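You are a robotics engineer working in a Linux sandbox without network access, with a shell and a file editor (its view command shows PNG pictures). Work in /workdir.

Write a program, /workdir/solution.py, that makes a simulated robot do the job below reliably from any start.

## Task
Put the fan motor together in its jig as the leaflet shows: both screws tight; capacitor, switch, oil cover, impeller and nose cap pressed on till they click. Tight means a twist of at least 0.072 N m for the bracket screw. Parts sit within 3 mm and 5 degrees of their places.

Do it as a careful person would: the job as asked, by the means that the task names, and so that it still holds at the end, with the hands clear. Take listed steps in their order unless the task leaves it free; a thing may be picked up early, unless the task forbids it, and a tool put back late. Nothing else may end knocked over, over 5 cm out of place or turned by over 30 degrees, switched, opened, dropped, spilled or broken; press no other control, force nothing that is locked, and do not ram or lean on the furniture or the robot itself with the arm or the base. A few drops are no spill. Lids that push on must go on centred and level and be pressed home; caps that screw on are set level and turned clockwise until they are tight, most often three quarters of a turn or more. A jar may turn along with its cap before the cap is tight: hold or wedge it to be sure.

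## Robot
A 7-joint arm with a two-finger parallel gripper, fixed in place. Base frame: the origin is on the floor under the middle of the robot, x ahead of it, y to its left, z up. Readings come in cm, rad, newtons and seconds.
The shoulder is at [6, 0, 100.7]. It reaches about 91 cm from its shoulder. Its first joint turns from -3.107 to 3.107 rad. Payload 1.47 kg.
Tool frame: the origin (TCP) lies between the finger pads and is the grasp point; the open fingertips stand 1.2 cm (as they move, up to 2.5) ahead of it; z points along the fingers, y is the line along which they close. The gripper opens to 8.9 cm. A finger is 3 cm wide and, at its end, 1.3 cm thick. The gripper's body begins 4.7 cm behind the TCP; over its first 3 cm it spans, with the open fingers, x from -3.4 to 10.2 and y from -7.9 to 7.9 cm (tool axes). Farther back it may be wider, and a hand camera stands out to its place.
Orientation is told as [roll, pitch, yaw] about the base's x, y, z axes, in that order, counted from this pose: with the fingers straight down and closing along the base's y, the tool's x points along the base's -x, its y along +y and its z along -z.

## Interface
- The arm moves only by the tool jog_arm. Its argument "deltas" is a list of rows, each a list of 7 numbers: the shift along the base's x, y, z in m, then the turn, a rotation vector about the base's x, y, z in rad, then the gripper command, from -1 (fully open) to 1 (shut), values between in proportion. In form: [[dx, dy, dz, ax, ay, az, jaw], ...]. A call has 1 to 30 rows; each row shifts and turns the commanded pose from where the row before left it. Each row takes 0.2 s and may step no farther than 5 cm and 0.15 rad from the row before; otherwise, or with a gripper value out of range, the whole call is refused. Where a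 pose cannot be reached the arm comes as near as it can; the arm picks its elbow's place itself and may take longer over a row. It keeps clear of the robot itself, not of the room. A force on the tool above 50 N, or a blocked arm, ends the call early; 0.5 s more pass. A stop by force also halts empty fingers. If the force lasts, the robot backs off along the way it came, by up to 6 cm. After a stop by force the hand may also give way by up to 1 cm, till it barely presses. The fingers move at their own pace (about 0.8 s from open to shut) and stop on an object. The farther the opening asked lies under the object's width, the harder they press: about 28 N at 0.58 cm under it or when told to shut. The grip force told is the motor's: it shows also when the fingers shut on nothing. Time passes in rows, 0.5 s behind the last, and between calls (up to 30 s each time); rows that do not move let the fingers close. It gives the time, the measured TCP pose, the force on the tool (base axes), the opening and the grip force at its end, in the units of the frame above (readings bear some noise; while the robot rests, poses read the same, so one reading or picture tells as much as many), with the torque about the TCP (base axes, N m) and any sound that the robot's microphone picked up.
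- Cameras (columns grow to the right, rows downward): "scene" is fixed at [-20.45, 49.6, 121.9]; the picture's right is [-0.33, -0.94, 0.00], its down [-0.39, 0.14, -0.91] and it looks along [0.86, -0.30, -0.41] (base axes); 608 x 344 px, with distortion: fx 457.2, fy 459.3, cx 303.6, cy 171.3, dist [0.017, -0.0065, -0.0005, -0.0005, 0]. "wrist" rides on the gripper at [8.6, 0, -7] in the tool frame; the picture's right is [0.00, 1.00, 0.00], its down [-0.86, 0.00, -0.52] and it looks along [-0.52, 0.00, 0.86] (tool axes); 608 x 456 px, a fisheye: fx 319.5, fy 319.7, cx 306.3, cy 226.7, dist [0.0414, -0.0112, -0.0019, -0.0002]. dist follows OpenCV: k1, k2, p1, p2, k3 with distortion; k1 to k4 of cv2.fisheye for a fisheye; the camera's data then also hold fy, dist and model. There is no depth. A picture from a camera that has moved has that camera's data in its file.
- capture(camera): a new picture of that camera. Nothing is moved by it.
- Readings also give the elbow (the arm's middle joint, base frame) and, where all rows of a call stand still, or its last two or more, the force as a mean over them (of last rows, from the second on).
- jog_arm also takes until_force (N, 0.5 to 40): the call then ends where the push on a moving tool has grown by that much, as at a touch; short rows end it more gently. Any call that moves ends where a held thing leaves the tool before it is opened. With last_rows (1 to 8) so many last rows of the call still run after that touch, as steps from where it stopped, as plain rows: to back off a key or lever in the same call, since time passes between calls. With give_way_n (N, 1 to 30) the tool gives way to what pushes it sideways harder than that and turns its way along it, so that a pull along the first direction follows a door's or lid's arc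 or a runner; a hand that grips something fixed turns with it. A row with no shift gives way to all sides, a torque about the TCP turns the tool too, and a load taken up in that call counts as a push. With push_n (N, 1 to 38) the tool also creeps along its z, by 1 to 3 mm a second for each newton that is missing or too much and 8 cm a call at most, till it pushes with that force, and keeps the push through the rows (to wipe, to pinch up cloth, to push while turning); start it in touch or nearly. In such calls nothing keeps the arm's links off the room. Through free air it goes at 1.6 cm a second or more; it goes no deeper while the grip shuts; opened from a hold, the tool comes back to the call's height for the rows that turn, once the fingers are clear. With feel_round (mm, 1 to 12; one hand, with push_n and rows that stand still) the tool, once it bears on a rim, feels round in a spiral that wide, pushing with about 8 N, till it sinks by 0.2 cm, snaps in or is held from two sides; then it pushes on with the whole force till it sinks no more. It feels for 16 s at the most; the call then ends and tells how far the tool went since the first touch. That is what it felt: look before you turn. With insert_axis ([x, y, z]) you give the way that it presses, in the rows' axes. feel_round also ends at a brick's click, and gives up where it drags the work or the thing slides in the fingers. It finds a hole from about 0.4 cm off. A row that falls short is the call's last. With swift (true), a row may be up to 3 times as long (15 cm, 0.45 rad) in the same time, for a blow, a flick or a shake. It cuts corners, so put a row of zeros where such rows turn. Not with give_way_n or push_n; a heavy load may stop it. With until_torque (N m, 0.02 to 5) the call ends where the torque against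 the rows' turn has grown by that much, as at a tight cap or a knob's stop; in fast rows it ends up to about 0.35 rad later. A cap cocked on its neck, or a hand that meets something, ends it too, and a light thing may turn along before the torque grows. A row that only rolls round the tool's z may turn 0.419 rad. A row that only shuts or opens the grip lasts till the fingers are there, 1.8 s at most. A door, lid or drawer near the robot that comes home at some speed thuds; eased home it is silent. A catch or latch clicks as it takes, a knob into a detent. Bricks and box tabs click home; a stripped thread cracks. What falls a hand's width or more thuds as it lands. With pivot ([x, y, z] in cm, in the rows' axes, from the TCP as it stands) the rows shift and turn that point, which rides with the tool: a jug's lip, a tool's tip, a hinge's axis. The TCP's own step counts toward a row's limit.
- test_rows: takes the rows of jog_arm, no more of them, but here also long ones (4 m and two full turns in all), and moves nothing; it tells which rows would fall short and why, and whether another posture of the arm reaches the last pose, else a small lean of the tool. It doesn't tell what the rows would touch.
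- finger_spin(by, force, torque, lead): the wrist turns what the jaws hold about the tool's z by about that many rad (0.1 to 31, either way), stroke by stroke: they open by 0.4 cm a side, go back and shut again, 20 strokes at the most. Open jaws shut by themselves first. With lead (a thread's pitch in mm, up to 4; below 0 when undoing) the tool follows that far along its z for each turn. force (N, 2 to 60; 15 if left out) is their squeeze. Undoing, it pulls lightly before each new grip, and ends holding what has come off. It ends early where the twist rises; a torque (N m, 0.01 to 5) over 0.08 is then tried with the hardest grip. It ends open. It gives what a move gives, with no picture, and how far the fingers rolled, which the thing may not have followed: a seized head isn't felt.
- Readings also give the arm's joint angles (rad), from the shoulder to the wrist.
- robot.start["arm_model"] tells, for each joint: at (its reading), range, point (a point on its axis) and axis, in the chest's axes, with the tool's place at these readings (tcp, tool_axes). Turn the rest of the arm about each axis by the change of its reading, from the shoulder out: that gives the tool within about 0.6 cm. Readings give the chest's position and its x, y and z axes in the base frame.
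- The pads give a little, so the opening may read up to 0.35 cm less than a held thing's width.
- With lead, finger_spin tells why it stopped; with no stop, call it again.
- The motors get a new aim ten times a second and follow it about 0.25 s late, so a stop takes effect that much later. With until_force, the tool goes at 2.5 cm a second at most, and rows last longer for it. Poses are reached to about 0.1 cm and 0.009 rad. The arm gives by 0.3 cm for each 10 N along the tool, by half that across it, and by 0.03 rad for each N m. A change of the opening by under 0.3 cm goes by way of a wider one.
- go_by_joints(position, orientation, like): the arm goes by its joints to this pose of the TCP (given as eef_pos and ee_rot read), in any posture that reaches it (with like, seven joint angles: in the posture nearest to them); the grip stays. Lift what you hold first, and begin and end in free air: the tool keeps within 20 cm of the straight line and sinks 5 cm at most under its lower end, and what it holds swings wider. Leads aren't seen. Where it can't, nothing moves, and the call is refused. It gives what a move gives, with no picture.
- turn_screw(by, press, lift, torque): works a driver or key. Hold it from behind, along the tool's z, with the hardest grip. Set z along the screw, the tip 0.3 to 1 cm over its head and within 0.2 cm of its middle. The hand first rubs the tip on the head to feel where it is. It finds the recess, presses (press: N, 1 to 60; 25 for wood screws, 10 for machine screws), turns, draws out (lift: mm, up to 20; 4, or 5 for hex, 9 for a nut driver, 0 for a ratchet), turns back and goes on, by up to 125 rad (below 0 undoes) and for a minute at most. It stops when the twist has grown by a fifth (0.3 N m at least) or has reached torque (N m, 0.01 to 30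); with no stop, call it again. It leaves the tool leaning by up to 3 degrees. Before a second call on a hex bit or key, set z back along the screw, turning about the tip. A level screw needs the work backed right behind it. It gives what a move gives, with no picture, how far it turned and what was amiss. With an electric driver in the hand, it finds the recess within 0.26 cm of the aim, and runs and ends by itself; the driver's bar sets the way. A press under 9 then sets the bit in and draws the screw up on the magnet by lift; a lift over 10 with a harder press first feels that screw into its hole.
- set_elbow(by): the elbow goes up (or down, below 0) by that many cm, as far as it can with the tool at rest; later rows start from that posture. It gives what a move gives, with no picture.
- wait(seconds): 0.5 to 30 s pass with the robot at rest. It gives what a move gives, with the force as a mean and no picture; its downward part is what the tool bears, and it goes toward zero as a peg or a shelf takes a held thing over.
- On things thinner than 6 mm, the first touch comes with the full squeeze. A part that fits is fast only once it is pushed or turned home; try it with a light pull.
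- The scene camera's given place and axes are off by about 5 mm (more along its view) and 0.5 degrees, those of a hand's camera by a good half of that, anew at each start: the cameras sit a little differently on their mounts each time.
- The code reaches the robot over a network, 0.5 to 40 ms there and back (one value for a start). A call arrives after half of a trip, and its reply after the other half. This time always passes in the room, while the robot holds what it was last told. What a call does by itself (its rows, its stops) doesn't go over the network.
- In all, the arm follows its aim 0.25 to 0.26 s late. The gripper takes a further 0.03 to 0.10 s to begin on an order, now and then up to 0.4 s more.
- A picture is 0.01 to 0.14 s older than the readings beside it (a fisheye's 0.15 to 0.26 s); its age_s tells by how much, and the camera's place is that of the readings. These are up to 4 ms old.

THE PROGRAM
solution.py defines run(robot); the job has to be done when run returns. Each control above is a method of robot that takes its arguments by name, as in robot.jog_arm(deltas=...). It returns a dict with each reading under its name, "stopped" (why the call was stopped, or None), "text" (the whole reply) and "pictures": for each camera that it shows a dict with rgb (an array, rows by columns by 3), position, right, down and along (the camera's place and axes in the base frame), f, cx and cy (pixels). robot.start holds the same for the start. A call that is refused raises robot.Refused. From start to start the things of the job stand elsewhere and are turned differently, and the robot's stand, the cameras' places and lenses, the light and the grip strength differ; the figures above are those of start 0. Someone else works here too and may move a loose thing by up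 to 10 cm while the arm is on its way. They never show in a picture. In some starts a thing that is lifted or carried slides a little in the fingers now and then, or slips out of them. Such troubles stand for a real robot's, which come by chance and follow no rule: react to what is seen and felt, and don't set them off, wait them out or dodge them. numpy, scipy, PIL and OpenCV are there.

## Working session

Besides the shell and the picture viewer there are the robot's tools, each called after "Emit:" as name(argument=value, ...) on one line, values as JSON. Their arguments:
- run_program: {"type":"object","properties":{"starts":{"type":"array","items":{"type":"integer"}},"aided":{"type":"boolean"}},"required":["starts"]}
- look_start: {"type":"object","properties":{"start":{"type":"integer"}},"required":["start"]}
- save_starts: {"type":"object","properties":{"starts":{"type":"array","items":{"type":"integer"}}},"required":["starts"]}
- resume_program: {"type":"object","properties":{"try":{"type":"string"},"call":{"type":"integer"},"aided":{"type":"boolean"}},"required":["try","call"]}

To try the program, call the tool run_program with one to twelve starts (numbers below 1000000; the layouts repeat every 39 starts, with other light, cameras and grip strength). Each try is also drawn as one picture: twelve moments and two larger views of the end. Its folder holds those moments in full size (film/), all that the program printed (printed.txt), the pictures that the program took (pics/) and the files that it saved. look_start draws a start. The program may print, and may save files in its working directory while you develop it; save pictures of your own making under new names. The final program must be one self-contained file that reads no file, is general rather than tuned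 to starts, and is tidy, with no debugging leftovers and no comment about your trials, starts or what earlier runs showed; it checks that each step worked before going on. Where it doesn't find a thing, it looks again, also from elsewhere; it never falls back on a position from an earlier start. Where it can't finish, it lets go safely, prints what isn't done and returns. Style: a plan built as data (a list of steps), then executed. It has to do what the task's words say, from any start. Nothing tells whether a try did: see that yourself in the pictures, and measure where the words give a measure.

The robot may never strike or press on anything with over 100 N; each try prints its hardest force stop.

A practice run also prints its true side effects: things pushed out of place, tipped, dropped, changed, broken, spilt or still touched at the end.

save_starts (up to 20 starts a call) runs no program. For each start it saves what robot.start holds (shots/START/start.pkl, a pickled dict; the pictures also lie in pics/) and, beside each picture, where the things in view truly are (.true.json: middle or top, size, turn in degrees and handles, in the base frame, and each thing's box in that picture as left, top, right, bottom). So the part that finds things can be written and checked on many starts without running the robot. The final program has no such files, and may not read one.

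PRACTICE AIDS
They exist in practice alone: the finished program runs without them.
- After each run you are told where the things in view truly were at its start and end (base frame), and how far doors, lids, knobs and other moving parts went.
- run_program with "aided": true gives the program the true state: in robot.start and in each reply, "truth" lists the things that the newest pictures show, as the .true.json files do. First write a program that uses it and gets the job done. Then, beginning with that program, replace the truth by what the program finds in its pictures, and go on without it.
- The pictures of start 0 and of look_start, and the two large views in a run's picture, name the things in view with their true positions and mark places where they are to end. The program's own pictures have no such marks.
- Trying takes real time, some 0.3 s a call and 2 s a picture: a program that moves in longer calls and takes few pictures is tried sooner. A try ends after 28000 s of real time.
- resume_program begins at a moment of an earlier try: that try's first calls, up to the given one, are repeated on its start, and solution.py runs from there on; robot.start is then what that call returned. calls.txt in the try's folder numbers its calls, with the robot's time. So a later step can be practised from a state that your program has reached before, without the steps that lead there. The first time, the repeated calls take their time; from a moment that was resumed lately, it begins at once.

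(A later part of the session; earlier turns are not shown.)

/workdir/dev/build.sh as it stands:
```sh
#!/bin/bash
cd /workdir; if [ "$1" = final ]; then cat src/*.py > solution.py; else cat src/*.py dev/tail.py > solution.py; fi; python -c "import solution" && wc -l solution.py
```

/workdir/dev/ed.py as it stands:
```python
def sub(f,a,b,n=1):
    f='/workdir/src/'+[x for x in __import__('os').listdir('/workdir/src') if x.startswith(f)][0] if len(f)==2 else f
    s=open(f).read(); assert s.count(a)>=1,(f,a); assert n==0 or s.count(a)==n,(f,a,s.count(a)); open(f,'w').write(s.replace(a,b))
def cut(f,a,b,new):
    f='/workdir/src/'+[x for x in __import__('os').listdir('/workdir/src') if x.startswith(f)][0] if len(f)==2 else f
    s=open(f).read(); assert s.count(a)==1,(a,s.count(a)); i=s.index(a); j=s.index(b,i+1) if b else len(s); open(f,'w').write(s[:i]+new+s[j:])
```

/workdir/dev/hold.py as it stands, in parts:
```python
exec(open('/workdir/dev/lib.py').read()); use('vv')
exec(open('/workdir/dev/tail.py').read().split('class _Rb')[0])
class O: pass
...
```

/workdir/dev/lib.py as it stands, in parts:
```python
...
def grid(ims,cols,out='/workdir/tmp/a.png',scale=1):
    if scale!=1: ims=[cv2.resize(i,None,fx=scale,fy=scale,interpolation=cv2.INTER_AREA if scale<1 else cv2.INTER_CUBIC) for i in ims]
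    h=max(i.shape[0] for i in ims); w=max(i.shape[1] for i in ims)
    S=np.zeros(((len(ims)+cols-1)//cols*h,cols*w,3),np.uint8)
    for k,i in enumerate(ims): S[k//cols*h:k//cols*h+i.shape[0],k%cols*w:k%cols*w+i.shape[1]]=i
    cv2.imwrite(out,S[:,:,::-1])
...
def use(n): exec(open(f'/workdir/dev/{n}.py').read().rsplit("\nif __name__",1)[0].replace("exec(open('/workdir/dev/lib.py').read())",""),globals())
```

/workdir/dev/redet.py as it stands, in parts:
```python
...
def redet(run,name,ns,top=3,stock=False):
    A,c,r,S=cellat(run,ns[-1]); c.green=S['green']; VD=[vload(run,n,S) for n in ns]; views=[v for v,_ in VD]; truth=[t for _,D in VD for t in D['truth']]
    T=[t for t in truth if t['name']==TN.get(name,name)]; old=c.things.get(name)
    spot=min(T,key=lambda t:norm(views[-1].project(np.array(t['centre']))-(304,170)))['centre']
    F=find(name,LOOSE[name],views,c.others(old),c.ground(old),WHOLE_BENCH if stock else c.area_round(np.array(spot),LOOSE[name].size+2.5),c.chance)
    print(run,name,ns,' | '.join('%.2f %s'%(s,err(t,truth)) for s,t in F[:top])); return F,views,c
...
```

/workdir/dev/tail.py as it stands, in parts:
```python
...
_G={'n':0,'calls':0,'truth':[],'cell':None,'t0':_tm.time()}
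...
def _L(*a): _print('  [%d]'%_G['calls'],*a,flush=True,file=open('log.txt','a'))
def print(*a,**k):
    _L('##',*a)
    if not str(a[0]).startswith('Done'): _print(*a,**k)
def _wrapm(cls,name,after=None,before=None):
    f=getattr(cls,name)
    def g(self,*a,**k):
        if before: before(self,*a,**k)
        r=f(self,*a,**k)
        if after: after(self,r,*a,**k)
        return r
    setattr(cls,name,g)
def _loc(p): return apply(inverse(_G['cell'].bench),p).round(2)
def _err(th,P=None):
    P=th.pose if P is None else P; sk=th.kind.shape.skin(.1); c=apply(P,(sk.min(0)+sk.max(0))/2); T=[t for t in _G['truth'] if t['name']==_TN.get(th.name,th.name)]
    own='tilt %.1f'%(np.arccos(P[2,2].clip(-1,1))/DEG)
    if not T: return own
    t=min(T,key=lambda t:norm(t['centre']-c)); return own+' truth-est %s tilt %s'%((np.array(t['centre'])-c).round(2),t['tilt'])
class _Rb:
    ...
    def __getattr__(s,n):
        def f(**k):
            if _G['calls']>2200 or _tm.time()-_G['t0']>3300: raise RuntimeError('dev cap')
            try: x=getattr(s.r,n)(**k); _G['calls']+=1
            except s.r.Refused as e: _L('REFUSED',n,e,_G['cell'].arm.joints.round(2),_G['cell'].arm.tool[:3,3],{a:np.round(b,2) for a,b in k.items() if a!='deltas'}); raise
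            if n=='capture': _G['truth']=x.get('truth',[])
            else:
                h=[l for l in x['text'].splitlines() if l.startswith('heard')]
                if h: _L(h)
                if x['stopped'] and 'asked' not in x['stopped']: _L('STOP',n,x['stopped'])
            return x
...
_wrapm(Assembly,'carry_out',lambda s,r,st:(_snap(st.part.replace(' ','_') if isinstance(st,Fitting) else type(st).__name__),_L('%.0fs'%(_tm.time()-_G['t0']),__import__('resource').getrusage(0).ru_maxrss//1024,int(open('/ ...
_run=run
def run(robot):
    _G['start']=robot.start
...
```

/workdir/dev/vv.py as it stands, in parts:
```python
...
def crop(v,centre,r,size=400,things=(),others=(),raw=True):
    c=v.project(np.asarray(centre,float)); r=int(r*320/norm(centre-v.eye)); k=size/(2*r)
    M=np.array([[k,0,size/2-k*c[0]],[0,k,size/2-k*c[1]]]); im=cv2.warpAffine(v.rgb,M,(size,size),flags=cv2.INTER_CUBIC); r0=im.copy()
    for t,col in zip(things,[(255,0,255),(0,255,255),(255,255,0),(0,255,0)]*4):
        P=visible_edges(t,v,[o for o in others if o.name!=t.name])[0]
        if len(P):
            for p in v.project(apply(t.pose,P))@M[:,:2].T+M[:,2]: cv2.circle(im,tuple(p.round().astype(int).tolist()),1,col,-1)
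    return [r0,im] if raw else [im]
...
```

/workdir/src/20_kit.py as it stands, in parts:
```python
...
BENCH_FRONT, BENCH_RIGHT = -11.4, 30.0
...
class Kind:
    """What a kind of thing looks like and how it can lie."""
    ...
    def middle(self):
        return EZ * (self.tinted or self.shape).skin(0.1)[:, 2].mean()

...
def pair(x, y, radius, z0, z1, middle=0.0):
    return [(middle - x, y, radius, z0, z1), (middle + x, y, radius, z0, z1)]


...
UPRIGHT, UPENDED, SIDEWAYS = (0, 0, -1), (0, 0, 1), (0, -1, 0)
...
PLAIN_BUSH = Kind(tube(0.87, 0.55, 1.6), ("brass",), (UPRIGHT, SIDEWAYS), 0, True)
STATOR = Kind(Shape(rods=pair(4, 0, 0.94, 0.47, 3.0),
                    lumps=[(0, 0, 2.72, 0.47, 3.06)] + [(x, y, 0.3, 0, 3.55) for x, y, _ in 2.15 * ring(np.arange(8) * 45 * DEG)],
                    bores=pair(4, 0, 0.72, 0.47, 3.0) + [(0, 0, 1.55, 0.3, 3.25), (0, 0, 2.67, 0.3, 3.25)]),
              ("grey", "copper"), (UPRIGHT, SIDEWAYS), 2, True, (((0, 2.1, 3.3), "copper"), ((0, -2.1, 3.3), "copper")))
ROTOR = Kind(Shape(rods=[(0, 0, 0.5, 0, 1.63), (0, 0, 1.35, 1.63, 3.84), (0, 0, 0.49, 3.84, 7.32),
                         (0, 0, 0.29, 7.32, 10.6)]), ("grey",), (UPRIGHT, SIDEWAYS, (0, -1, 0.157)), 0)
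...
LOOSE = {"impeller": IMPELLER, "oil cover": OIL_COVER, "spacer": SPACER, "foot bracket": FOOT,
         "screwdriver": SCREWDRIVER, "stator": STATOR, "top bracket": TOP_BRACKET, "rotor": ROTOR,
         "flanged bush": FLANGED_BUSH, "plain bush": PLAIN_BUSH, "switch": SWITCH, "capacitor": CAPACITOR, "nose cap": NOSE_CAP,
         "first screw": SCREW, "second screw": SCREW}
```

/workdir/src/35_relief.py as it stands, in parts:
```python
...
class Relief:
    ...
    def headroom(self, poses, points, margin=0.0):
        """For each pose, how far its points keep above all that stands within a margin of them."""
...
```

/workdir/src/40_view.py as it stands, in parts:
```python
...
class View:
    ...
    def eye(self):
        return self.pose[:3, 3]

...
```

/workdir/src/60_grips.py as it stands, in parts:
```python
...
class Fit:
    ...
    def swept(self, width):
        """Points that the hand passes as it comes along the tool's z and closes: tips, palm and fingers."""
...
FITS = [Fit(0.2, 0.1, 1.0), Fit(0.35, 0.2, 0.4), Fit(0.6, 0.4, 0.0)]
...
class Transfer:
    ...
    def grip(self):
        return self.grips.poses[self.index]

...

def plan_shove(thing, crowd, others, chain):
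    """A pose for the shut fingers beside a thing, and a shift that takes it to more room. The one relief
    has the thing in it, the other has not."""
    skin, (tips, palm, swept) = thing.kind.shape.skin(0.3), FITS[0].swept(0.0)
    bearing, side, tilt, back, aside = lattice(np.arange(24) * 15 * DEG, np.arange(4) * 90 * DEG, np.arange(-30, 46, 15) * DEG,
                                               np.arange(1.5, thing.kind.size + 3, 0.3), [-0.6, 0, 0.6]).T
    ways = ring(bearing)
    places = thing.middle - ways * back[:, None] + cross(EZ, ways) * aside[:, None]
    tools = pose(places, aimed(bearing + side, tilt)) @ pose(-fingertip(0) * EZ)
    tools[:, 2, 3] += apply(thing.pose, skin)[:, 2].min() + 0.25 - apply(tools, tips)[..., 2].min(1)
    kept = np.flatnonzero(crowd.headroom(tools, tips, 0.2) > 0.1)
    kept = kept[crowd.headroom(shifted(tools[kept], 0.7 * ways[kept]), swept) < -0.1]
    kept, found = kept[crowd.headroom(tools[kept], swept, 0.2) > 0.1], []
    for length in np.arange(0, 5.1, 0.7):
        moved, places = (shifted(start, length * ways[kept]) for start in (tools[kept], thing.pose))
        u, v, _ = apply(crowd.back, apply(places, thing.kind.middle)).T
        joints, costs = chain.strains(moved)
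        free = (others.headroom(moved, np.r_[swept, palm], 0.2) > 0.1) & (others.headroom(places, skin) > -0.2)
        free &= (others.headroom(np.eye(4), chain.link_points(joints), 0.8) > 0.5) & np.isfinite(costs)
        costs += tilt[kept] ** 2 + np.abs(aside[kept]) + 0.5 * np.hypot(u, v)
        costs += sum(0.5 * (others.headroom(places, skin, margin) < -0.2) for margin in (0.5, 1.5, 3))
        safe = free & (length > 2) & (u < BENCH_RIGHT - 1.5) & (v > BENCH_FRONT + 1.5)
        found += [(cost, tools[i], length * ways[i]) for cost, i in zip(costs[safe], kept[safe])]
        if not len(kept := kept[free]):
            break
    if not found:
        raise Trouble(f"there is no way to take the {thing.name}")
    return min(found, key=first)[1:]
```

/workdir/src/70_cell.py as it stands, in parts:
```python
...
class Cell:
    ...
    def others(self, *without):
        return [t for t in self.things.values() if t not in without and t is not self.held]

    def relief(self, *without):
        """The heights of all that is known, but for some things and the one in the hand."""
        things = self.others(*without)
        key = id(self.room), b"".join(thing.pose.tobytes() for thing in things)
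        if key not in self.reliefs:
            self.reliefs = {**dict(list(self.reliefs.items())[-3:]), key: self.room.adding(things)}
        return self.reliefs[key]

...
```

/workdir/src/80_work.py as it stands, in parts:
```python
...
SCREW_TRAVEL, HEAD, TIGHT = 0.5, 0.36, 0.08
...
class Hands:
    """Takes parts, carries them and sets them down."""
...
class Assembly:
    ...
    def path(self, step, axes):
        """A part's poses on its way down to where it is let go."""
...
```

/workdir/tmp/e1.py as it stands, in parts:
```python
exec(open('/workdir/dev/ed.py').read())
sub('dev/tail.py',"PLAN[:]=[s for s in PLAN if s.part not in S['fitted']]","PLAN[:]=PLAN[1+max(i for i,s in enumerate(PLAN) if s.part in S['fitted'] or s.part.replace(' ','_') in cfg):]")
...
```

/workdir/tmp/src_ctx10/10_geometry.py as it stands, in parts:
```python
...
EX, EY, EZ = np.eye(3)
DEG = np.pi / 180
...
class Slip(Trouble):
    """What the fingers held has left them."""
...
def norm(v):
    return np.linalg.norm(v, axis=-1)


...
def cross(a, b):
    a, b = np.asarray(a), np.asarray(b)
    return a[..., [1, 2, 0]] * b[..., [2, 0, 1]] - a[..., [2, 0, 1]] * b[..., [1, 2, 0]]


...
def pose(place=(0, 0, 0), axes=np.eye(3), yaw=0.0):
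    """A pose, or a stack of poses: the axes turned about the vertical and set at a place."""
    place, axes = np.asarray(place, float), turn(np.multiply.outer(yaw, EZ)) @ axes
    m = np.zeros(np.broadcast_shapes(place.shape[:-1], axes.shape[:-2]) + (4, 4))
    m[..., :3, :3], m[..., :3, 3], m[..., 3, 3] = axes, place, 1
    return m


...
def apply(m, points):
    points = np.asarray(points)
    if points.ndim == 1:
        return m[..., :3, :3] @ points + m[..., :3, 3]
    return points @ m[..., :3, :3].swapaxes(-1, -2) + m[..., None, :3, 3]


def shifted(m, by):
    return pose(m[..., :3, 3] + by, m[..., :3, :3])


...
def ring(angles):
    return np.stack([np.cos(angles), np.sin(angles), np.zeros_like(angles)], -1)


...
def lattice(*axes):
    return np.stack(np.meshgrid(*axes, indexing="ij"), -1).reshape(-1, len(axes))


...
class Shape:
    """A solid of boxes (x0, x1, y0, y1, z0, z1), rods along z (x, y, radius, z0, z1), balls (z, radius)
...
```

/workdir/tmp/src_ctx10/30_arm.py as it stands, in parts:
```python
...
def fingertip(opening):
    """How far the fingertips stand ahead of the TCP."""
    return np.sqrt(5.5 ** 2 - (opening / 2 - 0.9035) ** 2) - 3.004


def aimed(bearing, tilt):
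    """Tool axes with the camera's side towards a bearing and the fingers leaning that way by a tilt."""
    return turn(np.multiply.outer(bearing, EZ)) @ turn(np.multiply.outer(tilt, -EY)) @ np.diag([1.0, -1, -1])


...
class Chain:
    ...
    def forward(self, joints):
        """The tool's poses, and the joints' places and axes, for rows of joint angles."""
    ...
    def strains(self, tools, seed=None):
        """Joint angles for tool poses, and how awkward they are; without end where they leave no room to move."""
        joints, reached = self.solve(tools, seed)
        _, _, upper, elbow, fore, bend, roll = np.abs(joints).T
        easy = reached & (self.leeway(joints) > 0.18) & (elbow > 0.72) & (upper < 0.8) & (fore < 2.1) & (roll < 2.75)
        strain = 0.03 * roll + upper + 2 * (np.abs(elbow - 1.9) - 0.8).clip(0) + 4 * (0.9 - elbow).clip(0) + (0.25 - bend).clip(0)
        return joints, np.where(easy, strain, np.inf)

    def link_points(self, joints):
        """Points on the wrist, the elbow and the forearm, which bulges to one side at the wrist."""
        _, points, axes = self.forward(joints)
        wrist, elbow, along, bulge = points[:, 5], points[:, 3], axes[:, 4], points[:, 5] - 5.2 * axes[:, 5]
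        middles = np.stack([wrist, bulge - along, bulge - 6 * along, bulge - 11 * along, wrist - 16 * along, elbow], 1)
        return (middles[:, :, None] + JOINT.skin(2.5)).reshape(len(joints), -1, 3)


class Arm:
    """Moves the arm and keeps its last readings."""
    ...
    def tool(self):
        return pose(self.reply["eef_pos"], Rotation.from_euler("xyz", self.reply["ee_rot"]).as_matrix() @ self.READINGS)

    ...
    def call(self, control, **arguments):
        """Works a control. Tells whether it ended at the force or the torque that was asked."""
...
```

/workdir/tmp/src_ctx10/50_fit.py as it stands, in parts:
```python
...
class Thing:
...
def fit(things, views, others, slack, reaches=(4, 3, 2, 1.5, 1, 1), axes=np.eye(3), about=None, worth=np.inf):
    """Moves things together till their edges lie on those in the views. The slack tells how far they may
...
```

View /workdir/tmp/a.png

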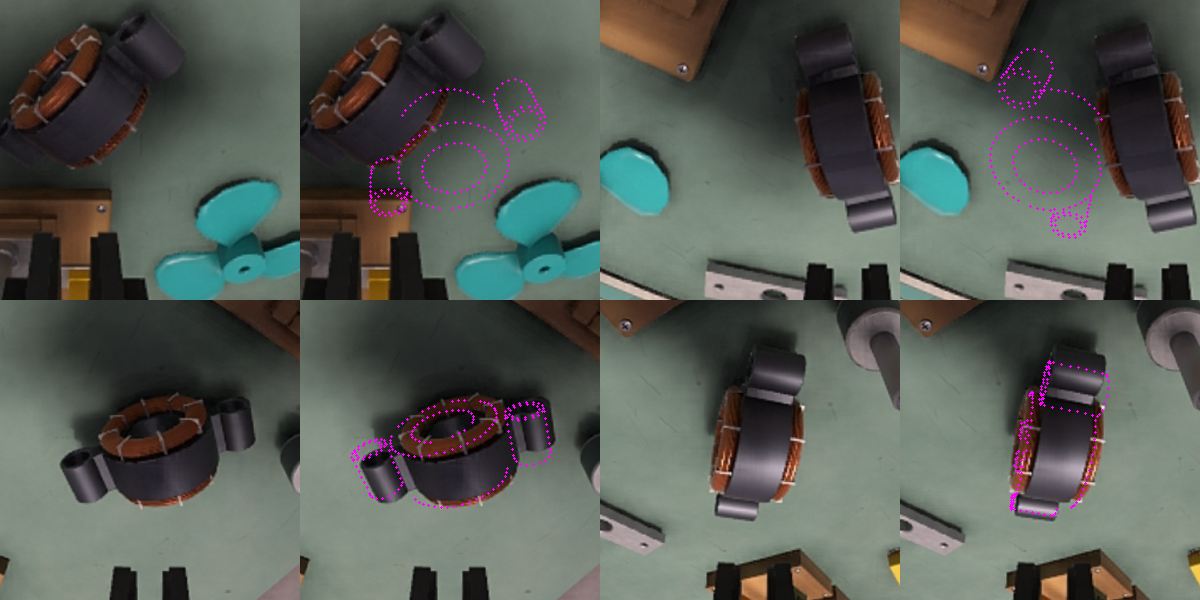

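```bash
cd /workdir && cp -r src tmp/src_ctx11 && cat dev/ed.py && cat > tmp/e.py <<'EOF'
exec(open('/workdir/dev/ed.py').read())
sub('20','''              ("grey", "copper"), (UPRIGHT, SIDEWAYS), 2, True, (((0, 2.1, 3.3), "copper"), ((0, -2.1, 3.3), "copper")))''',
'''              ("grey", "copper"), (UPRIGHT, SIDEWAYS, (0.44, -0.9, 0), (-0.44, -0.9, 0)), 2, True,
              (((0, 2.1, 3.3), "copper"), ((0, -2.1, 3.3), "copper")))''')
cut('60','def plan_shove(','    if not found:','''def plan_shove(thing, crowd, others, chain):
    """A pose for the shut fingers beside a thing, and a shift that takes it to more room, or that tips it over
    if it stands on edge. The one relief has the thing in it, the other has not."""
    kind, axis, (tips, palm, swept) = thing.kind, thing.pose[:3, 2], FITS[0].swept(0.0)
    skin = kind.shape.skin(0.3)
    heights = apply(thing.pose, skin)[:, 2]
    rise = thing.middle[2] - heights.min()
    on_edge = rise > 1.3 * kind.middle[2] and abs(axis[2]) < 0.9
    bearing, side, tilt, back, aside = lattice(np.arange(24) * 15 * DEG, np.arange(4) * 90 * DEG, np.arange(-30, 46, 15) * DEG,
                                               np.arange(1.5, kind.size + 3, 0.3), [-0.6, 0, 0.6]).T
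    ways = ring(bearing)
    tools = pose(thing.middle - ways * back[:, None] + cross(EZ, ways) * aside[:, None], aimed(bearing + side, tilt))
    tools = tools @ pose(-fingertip(0) * EZ)
    tools[:, 2, 3] += heights.min() + (1.55 * rise if on_edge else 0.25) - apply(tools, tips)[..., 2].min(1)
    toppling = np.abs(ways @ axis) if kind.reversible else -ways @ axis
    kept = np.flatnonzero((crowd.headroom(tools, tips, 0.2) > 0.1) & ((toppling > 0.9 * norm(axis[:2])) | (not on_edge)))
    kept = kept[crowd.headroom(shifted(tools[kept], 0.9 * ways[kept]), swept) < -0.1]
    kept, found = kept[crowd.headroom(tools[kept], swept, 0.2) > 0.1], []
    for length in np.arange(0, 5.1, 0.7):
        moved, places = (shifted(start, length * ways[kept]) for start in (tools[kept], thing.pose))
        u, v, _ = apply(crowd.back, apply(places, kind.middle)).T
        joints, costs = chain.strains(moved)
        free = (others.headroom(moved, np.r_[swept, palm], 0.2) > 0.1) & (others.headroom(places, skin) > -0.2)
        free &= (others.headroom(np.eye(4), chain.link_points(joints), 0.8) > 0.5) & np.isfinite(costs)
        costs += tilt[kept] ** 2 + np.abs(aside[kept]) + (crowd.headroom(tools[kept], swept, 0.5) < 0.1)
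        costs += sum(0.5 * (others.headroom(places, skin, margin) < -0.2) for margin in (0.5, 1.5, 3))
        costs += -10 * toppling[kept] - 0.3 * min(length, 1.5 * rise) if on_edge else 0.5 * np.hypot(u, v)
        safe = free & (length > 2) & (u < BENCH_RIGHT - 1.5) & (v > BENCH_FRONT + 1.5)
        found += [(cost, tools[i], length * ways[i]) for cost, i in zip(costs[safe], kept[safe])]
        if not len(kept := kept[free]):
            break
''')
EOF
python tmp/e.py && sed -n '/^def plan_shove/,$p' src/60_grips.py | tail -8; sed -n '/^def cellat/,/^if __name/p' dev/*.py | head -12
cat > tmp/t.py <<'EOF'
exec(open('/workdir/dev/lib.py').read()); use('redet')
for ns in ([75,76],[78,79,80],[85,86,87,88]):
    t0=time.time(); F,views,c=redet('051_start75','stator',ns); print(time.time()-t0, F[0][1].pose[2,:3])
th=c.things['stator']; th.pose=F[0][1].pose
t0=time.time(); s,d=plan_shove(th,c.relief(),c.relief(th),c.arm.chain); print(s,d,th.pose,time.time()-t0)
grid([i for v in views for i in crop(v,th.middle,7,300,[th],raw=False)],4)
for n,k in LOOSE.items(): print(n,k.middle,k.size)
EOF
python tmp/t.py
```

```text
def sub(f,a,b,n=1):
    f='/workdir/src/'+[x for x in __import__('os').listdir('/workdir/src') if x.startswith(f)][0] if len(f)==2 else f
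    s=open(f).read(); assert s.count(a)>=1,(f,a); assert n==0 or s.count(a)==n,(f,a,s.count(a)); open(f,'w').write(s.replace(a,b))
def cut(f,a,b,new):
    f='/workdir/src/'+[x for x in __import__('os').listdir('/workdir/src') if x.startswith(f)][0] if len(f)==2 else f
    s=open(f).read(); assert s.count(a)==1,(a,s.count(a)); i=s.index(a); j=s.index(b,i+1) if b else len(s); open(f,'w').write(s[:i]+new+s[j:])
        costs += -10 * toppling[kept] - 0.3 * min(length, 1.5 * rise) if on_edge else 0.5 * np.hypot(u, v)
        safe = free & (length > 2) & (u < BENCH_RIGHT - 1.5) & (v > BENCH_FRONT + 1.5)
        found += [(cost, tools[i], length * ways[i]) for cost, i in zip(costs[safe], kept[safe])]
        if not len(kept := kept[free]):
            break
    if not found:
        raise Trouble(f"there is no way to take the {thing.name}")
    return min(found, key=first)[1:]
def cellat(run,n,srun=None):
    S=state(srun or run); r=Rb(S['start']); r.obj=0; A=Assembly(r); c=A.cell
    D=pickle.load(open(rundir(run)+'/v%03d.pkl'%n,'rb')); c.room=Relief.of_room(S['bench'],c.arm.chain.shoulder,S['leaflet']); c.things={k:Thing(k,KINDS[k],p) for k,p in D['things'].items()}
    c.fitted=[c.things[k] for k in D['fitted']]; r.T=D['tool']; r.q=r.ch.solve(r.T[None])[0][0]; c.arm.reply=r.rep(); c.arm.aim=r.T; return A,c,r,S
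def links(c,q):
    P=c.arm.chain.forward(q[None])[1][0]; return ' '.join(str(apply(inverse(c.bench),P[i]).round(1)) for i in (3,5,6))
if __name__=='__main__': dry(sys.argv[1])
051_start75 stator [75, 76] 0.27 tilt 90.0 te [-0.04  0.04 -0.02] tilt 90 | 0.17 tilt 90.0 te [ 0.19 -0.17 -0.02] tilt 90 | 0.11 tilt 0.0 te [-0.62 -1.62  0.92] tilt 90
4.547683238983154 [ 0. -1. -0.]
051_start75 stator [78, 79, 80] 0.20 tilt 90.0 te [ 0.2  -0.03 -0.02] tilt 90 | 0.15 tilt 90.0 te [ 0.28  0.25 -0.02] tilt 90 | 0.14 tilt 90.0 te [-0.01  0.   -0.02] tilt 90
2.645951986312866 [-0.  1. -0.]
051_start75 stator [85, 86, 87, 88] 0.19 tilt 90.0 te [ 0.04 -0.05 -0.02] tilt 90 | 0.19 tilt 90.0 te [-0.12 -0.   -0.02] tilt 90 | 0.17 tilt 90.0 te [ 0.05 -0.03 -0.02] tilt 90
7.353665113449097 [-0.439 -0.898  0.   ]
[[ 0.259  0.966  0.    39.116]
 [ 0.966 -0.259  0.    38.658]
 [ 0.     0.    -1.    80.666]
 [ 0.     0.     0.     1.   ]] [-4.733  1.268  0.   ] [[-0.071  0.034  0.997 33.294]
 [-0.896  0.438 -0.078 39.884]
 [-0.439 -0.898  0.    76.72 ]
 [ 0.     0.     0.     1.   ]] 3.9946401119232178
impeller [0.    0.    0.745] 6.638989981200807
oil cover [0.   0.   0.61] 1.7123375835389472
spacer [0.   0.   0.51] 0.9487360012142473
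foot bracket [0.    0.    1.023] 6.462726593422001
screwdriver [0.    0.    5.153] 15.247105704697985
stator [0.    0.    1.771] 5.099319436932806
top bracket [0.    0.    0.824] 5.244610671444
rotor [0.    0.    3.829] 6.777338462042476
flanged bush [0.    0.    1.001] 1.437136679321934
plain bush [0.  0.  0.8] 1.1819052415485771
switch [0.    0.    1.714] 1.8061728368042198
capacitor [0.    0.    1.881] 2.233603025633859
nose cap [0.   0.   0.83] 1.385788761657544
first screw [0.    0.    1.208] 1.224370713657398
second screw [0.    0.    1.208] 1.224370713657398
```

View /workdir/tmp/a.png

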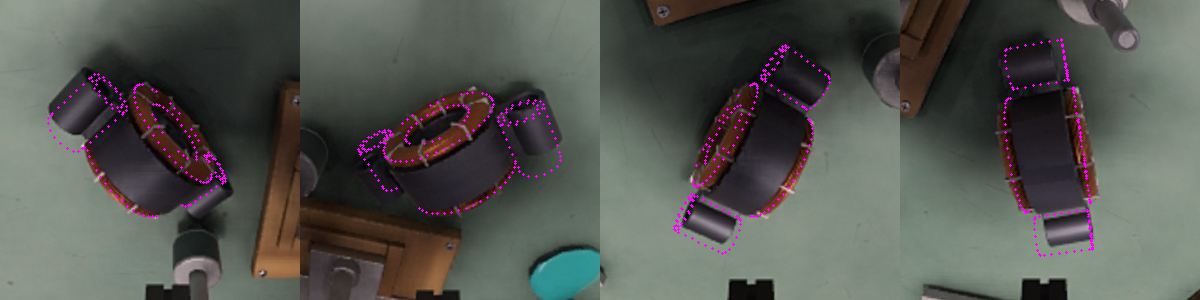

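```bash
cd /workdir && cat > tmp/t.py <<'EOF'
exec(open('/workdir/dev/lib.py').read()); use('redet')
from dataclasses import replace
def kind(z0,z1,zc=(0.3,3.25)):
    return replace(STATOR,shape=Shape(rods=pair(4, 0, 0.94, z0,z1),lumps=[(0, 0, 2.72, 0.47, 3.06)] + [(x, y, 0.3, 0, 3.55) for x, y, _ in 2.15 * ring(np.arange(8) * 45 * DEG)],
       bores=pair(4, 0, 0.72, z0,z1) + [(0, 0, 1.55, 0.3, 3.25), (0, 0, 2.67, *zc)]))
ims=[]
for run,ns in (('051_start75',[75,76]),('051_start75',[78,79,80]),('051_start75',[85,86,87,88]),('051_start75',[68,69]),('051_start75',[94,95])):
    F,views,c=redet(run,'stator',ns,1); P=F[0][1].pose; out=[]
    for z in ((.47,3.0),(.62,2.92),(.75,2.8),(.9,2.65),(.62,2.5),(1.05,2.92)):
        best=(0,None)
        for roll in (-.4,-.2,0,.2,.4):
            t=Thing('stator',kind(*z),P@pose(yaw=roll)); s=fit([t],views,c.others(c.things['stator']),(0.5,0.5,0.3,.25,.25,.3),(6,4,3,2,1.5,1,1)); best=max(best,(s,t),key=first)
        out.append(best); print(z,'%.2f'%best[0],best[1].pose[2,:3].round(2),end='; ')
    print(); t=max(out,key=first)[1]; ims+=[i for v in views[:2] for i in crop(v,t.middle,6,300,[t],raw=False)]
grid(ims,5)
EOF
python tmp/t.py
```

```text
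051_start75 stator [75, 76] 0.27 tilt 90.0 te [-0.04  0.04 -0.02] tilt 90
(0.47, 3.0) 0.37 [ 0.21 -0.98  0.02]; (0.62, 2.92) 0.39 [ 0.2  -0.98  0.04]; (0.75, 2.8) 0.37 [ 0.21 -0.98  0.05]; (0.9, 2.65) 0.34 [ 0.21 -0.98  0.06]; (0.62, 2.5) 0.33 [-0.12 -0.99  0.06]; (1.05, 2.92) 0.38 [ 0.2  -0.98  0.04]; 
051_start75 stator [78, 79, 80] 0.20 tilt 90.0 te [ 0.2  -0.03 -0.02] tilt 90
(0.47, 3.0) 0.34 [-0.2   0.98 -0.02]; (0.62, 2.92) 0.36 [-0.2   0.98 -0.03]; (0.75, 2.8) 0.33 [-0.2   0.98 -0.03]; (0.9, 2.65) 0.31 [-0.21  0.98 -0.04]; (0.62, 2.5) 0.36 [-0.2   0.98 -0.03]; (1.05, 2.92) 0.29 [-0.36  0.93 -0.04]; 
051_start75 stator [85, 86, 87, 88] 0.19 tilt 90.0 te [ 0.04 -0.05 -0.02] tilt 90
(0.47, 3.0) 0.29 [-0.2  -0.98  0.  ]; (0.62, 2.92) 0.32 [-0.19 -0.98  0.01]; (0.75, 2.8) 0.35 [-0.19 -0.98 -0.  ]; (0.9, 2.65) 0.32 [-0.2  -0.98 -0.  ]; (0.62, 2.5) 0.29 [-0.2  -0.98  0.04]; (1.05, 2.92) 0.28 [-0.21 -0.98 -0.03]; 
051_start75 stator [68, 69] 0.33 tilt 0.0 te [-0.05 -0.01  0.02] tilt 0
(0.47, 3.0) 0.42 [-0.    0.01  1.  ]; (0.62, 2.92) 0.48 [0.   0.01 1.  ]; (0.75, 2.8) 0.47 [0.01 0.   1.  ]; (0.9, 2.65) 0.39 [-0.  0.  1.]; (0.62, 2.5) 0.42 [-0.    0.01  1.  ]; (1.05, 2.92) 0.46 [0. 0. 1.]; 
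051_start75 stator [94, 95] 0.22 tilt 90.0 te [-0.06 -0.08 -0.02] tilt 90
(0.47, 3.0) 0.43 [-0.18  0.98  0.02]; (0.62, 2.92) 0.45 [-0.19  0.98  0.03]; (0.75, 2.8) 0.45 [-0.18  0.98  0.02]; (0.9, 2.65) 0.37 [-0.19  0.98  0.04]; (0.62, 2.5) 0.36 [-0.19  0.98  0.03]; (1.05, 2.92) 0.43 [-0.2   0.98  0.02]; 
```

View /workdir/tmp/a.png

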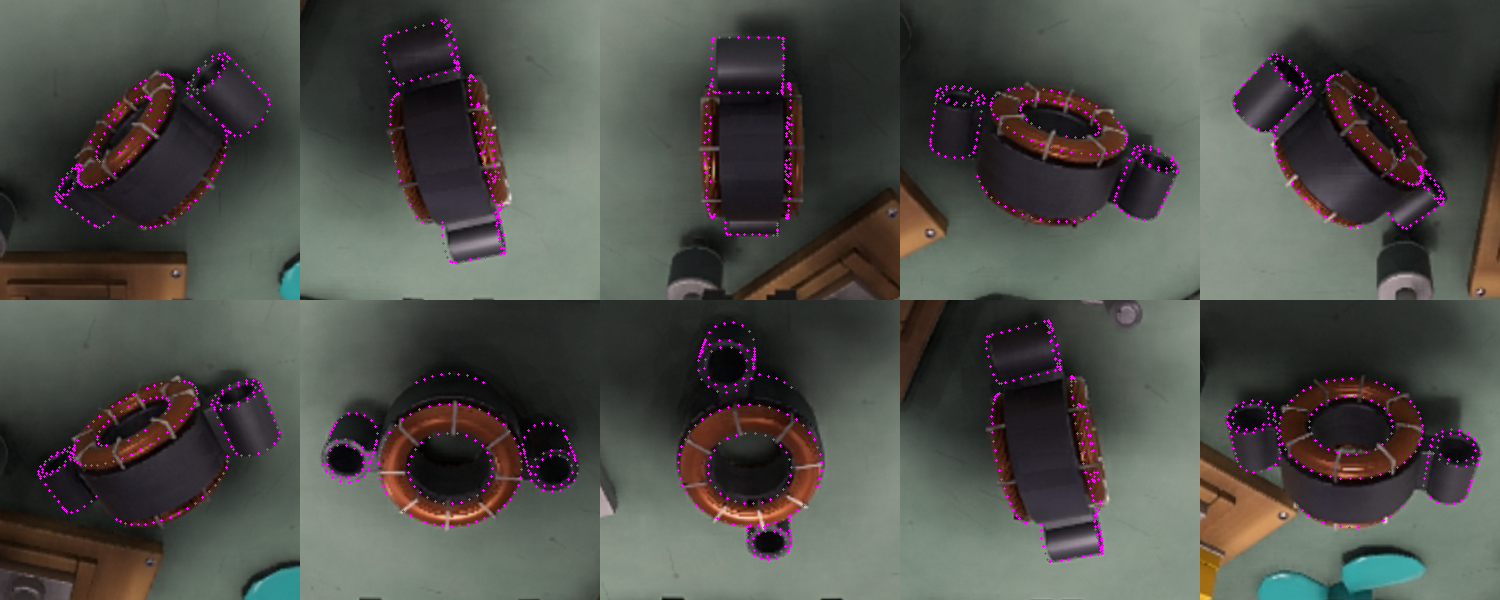

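```bash
cd /workdir && cat > tmp/e.py <<'EOF'
exec(open('/workdir/dev/ed.py').read())
cut('20','STATOR = Kind(','ROTOR = Kind(','''STATOR = Kind(Shape(rods=pair(4, 0, 0.94, 0.67, 2.87),
                    lumps=[(0, 0, 2.72, 0.47, 3.06), *((x, y, 0.3, 0, 3.55) for x, y, _ in 2.15 * ring(np.arange(8) * 45 * DEG))],
                    bores=pair(4, 0, 0.72, 0.67, 2.87) + [(0, 0, 1.55, 0.3, 3.25), (0, 0, 2.67, 0.3, 3.25)]),
              ("grey", "copper"), (UPRIGHT, *((roll, -1, 0) for roll in (0.2, -0.2, 0.49, -0.49))), 2, True,
              (((0, 2.1, 3.3), "copper"), ((0, -2.1, 3.3), "copper")))
''')
sub('/workdir/dev/tail.py','''_run=run
''','''_wrapm(Hands,'shove',None,lambda s,t:_L('SHOVE',t.name,_err(t)))
_CFG=eval(open('/workdir/tmp/stress.txt').read()) if _os.path.exists('/workdir/tmp/stress.txt') else None
if _CFG:
    _rng=np.random.default_rng(_os.getpid()); _dropped=set(); _swing=Arm.swing
    def _swing2(s,goal,joints,halvings=3):
        c=_G['cell']
        if c.held and c.held.name not in _dropped and halvings==3:
            _dropped.add(c.held.name)
            if _rng.random()<_CFG['p']:
                f=min(1,_rng.uniform(.15,1.15)); q=s.joints+f*(joints-s.joints); T=s.chain.forward(q[None])[0][0]
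                _swing(s,T,q); _L('DROP',c.held.name,'f %.2f'%f,_loc(apply(s.tool@c.hold,c.held.kind.middle))); s.grip(s.opening+1.0); s.call('wait',seconds=.5); raise Slip('dev drop')
        _swing(s,goal,joints,halvings)
    Arm.swing=_swing2
    if _CFG.get('noscrew'): Hands.screw_in=lambda s,t: True; SCREW_TRAVEL=0.0
_run=run
''')
sub('/workdir/dev/tail.py',"_G['calls']>2200 or _tm.time()-_G['t0']>3300","_G['calls']>2200 or _tm.time()-_G['t0']>3000")
EOF
python tmp/e.py && echo "dict(p=0.9,noscrew=True)" > tmp/stress.txt && dev/build.sh && timeout 250 python dev/fake.py 051_start75 | cut -c1-400
```

```text
2493 solution.py
051_start75 54s swit>spare c7.4 t37/38 g100.20/0.60 | capa>spare c1.5 t-22/-23 g0.60/0.35 | capa c2.9 t67/-23 g0.60/0.60 | hub
```

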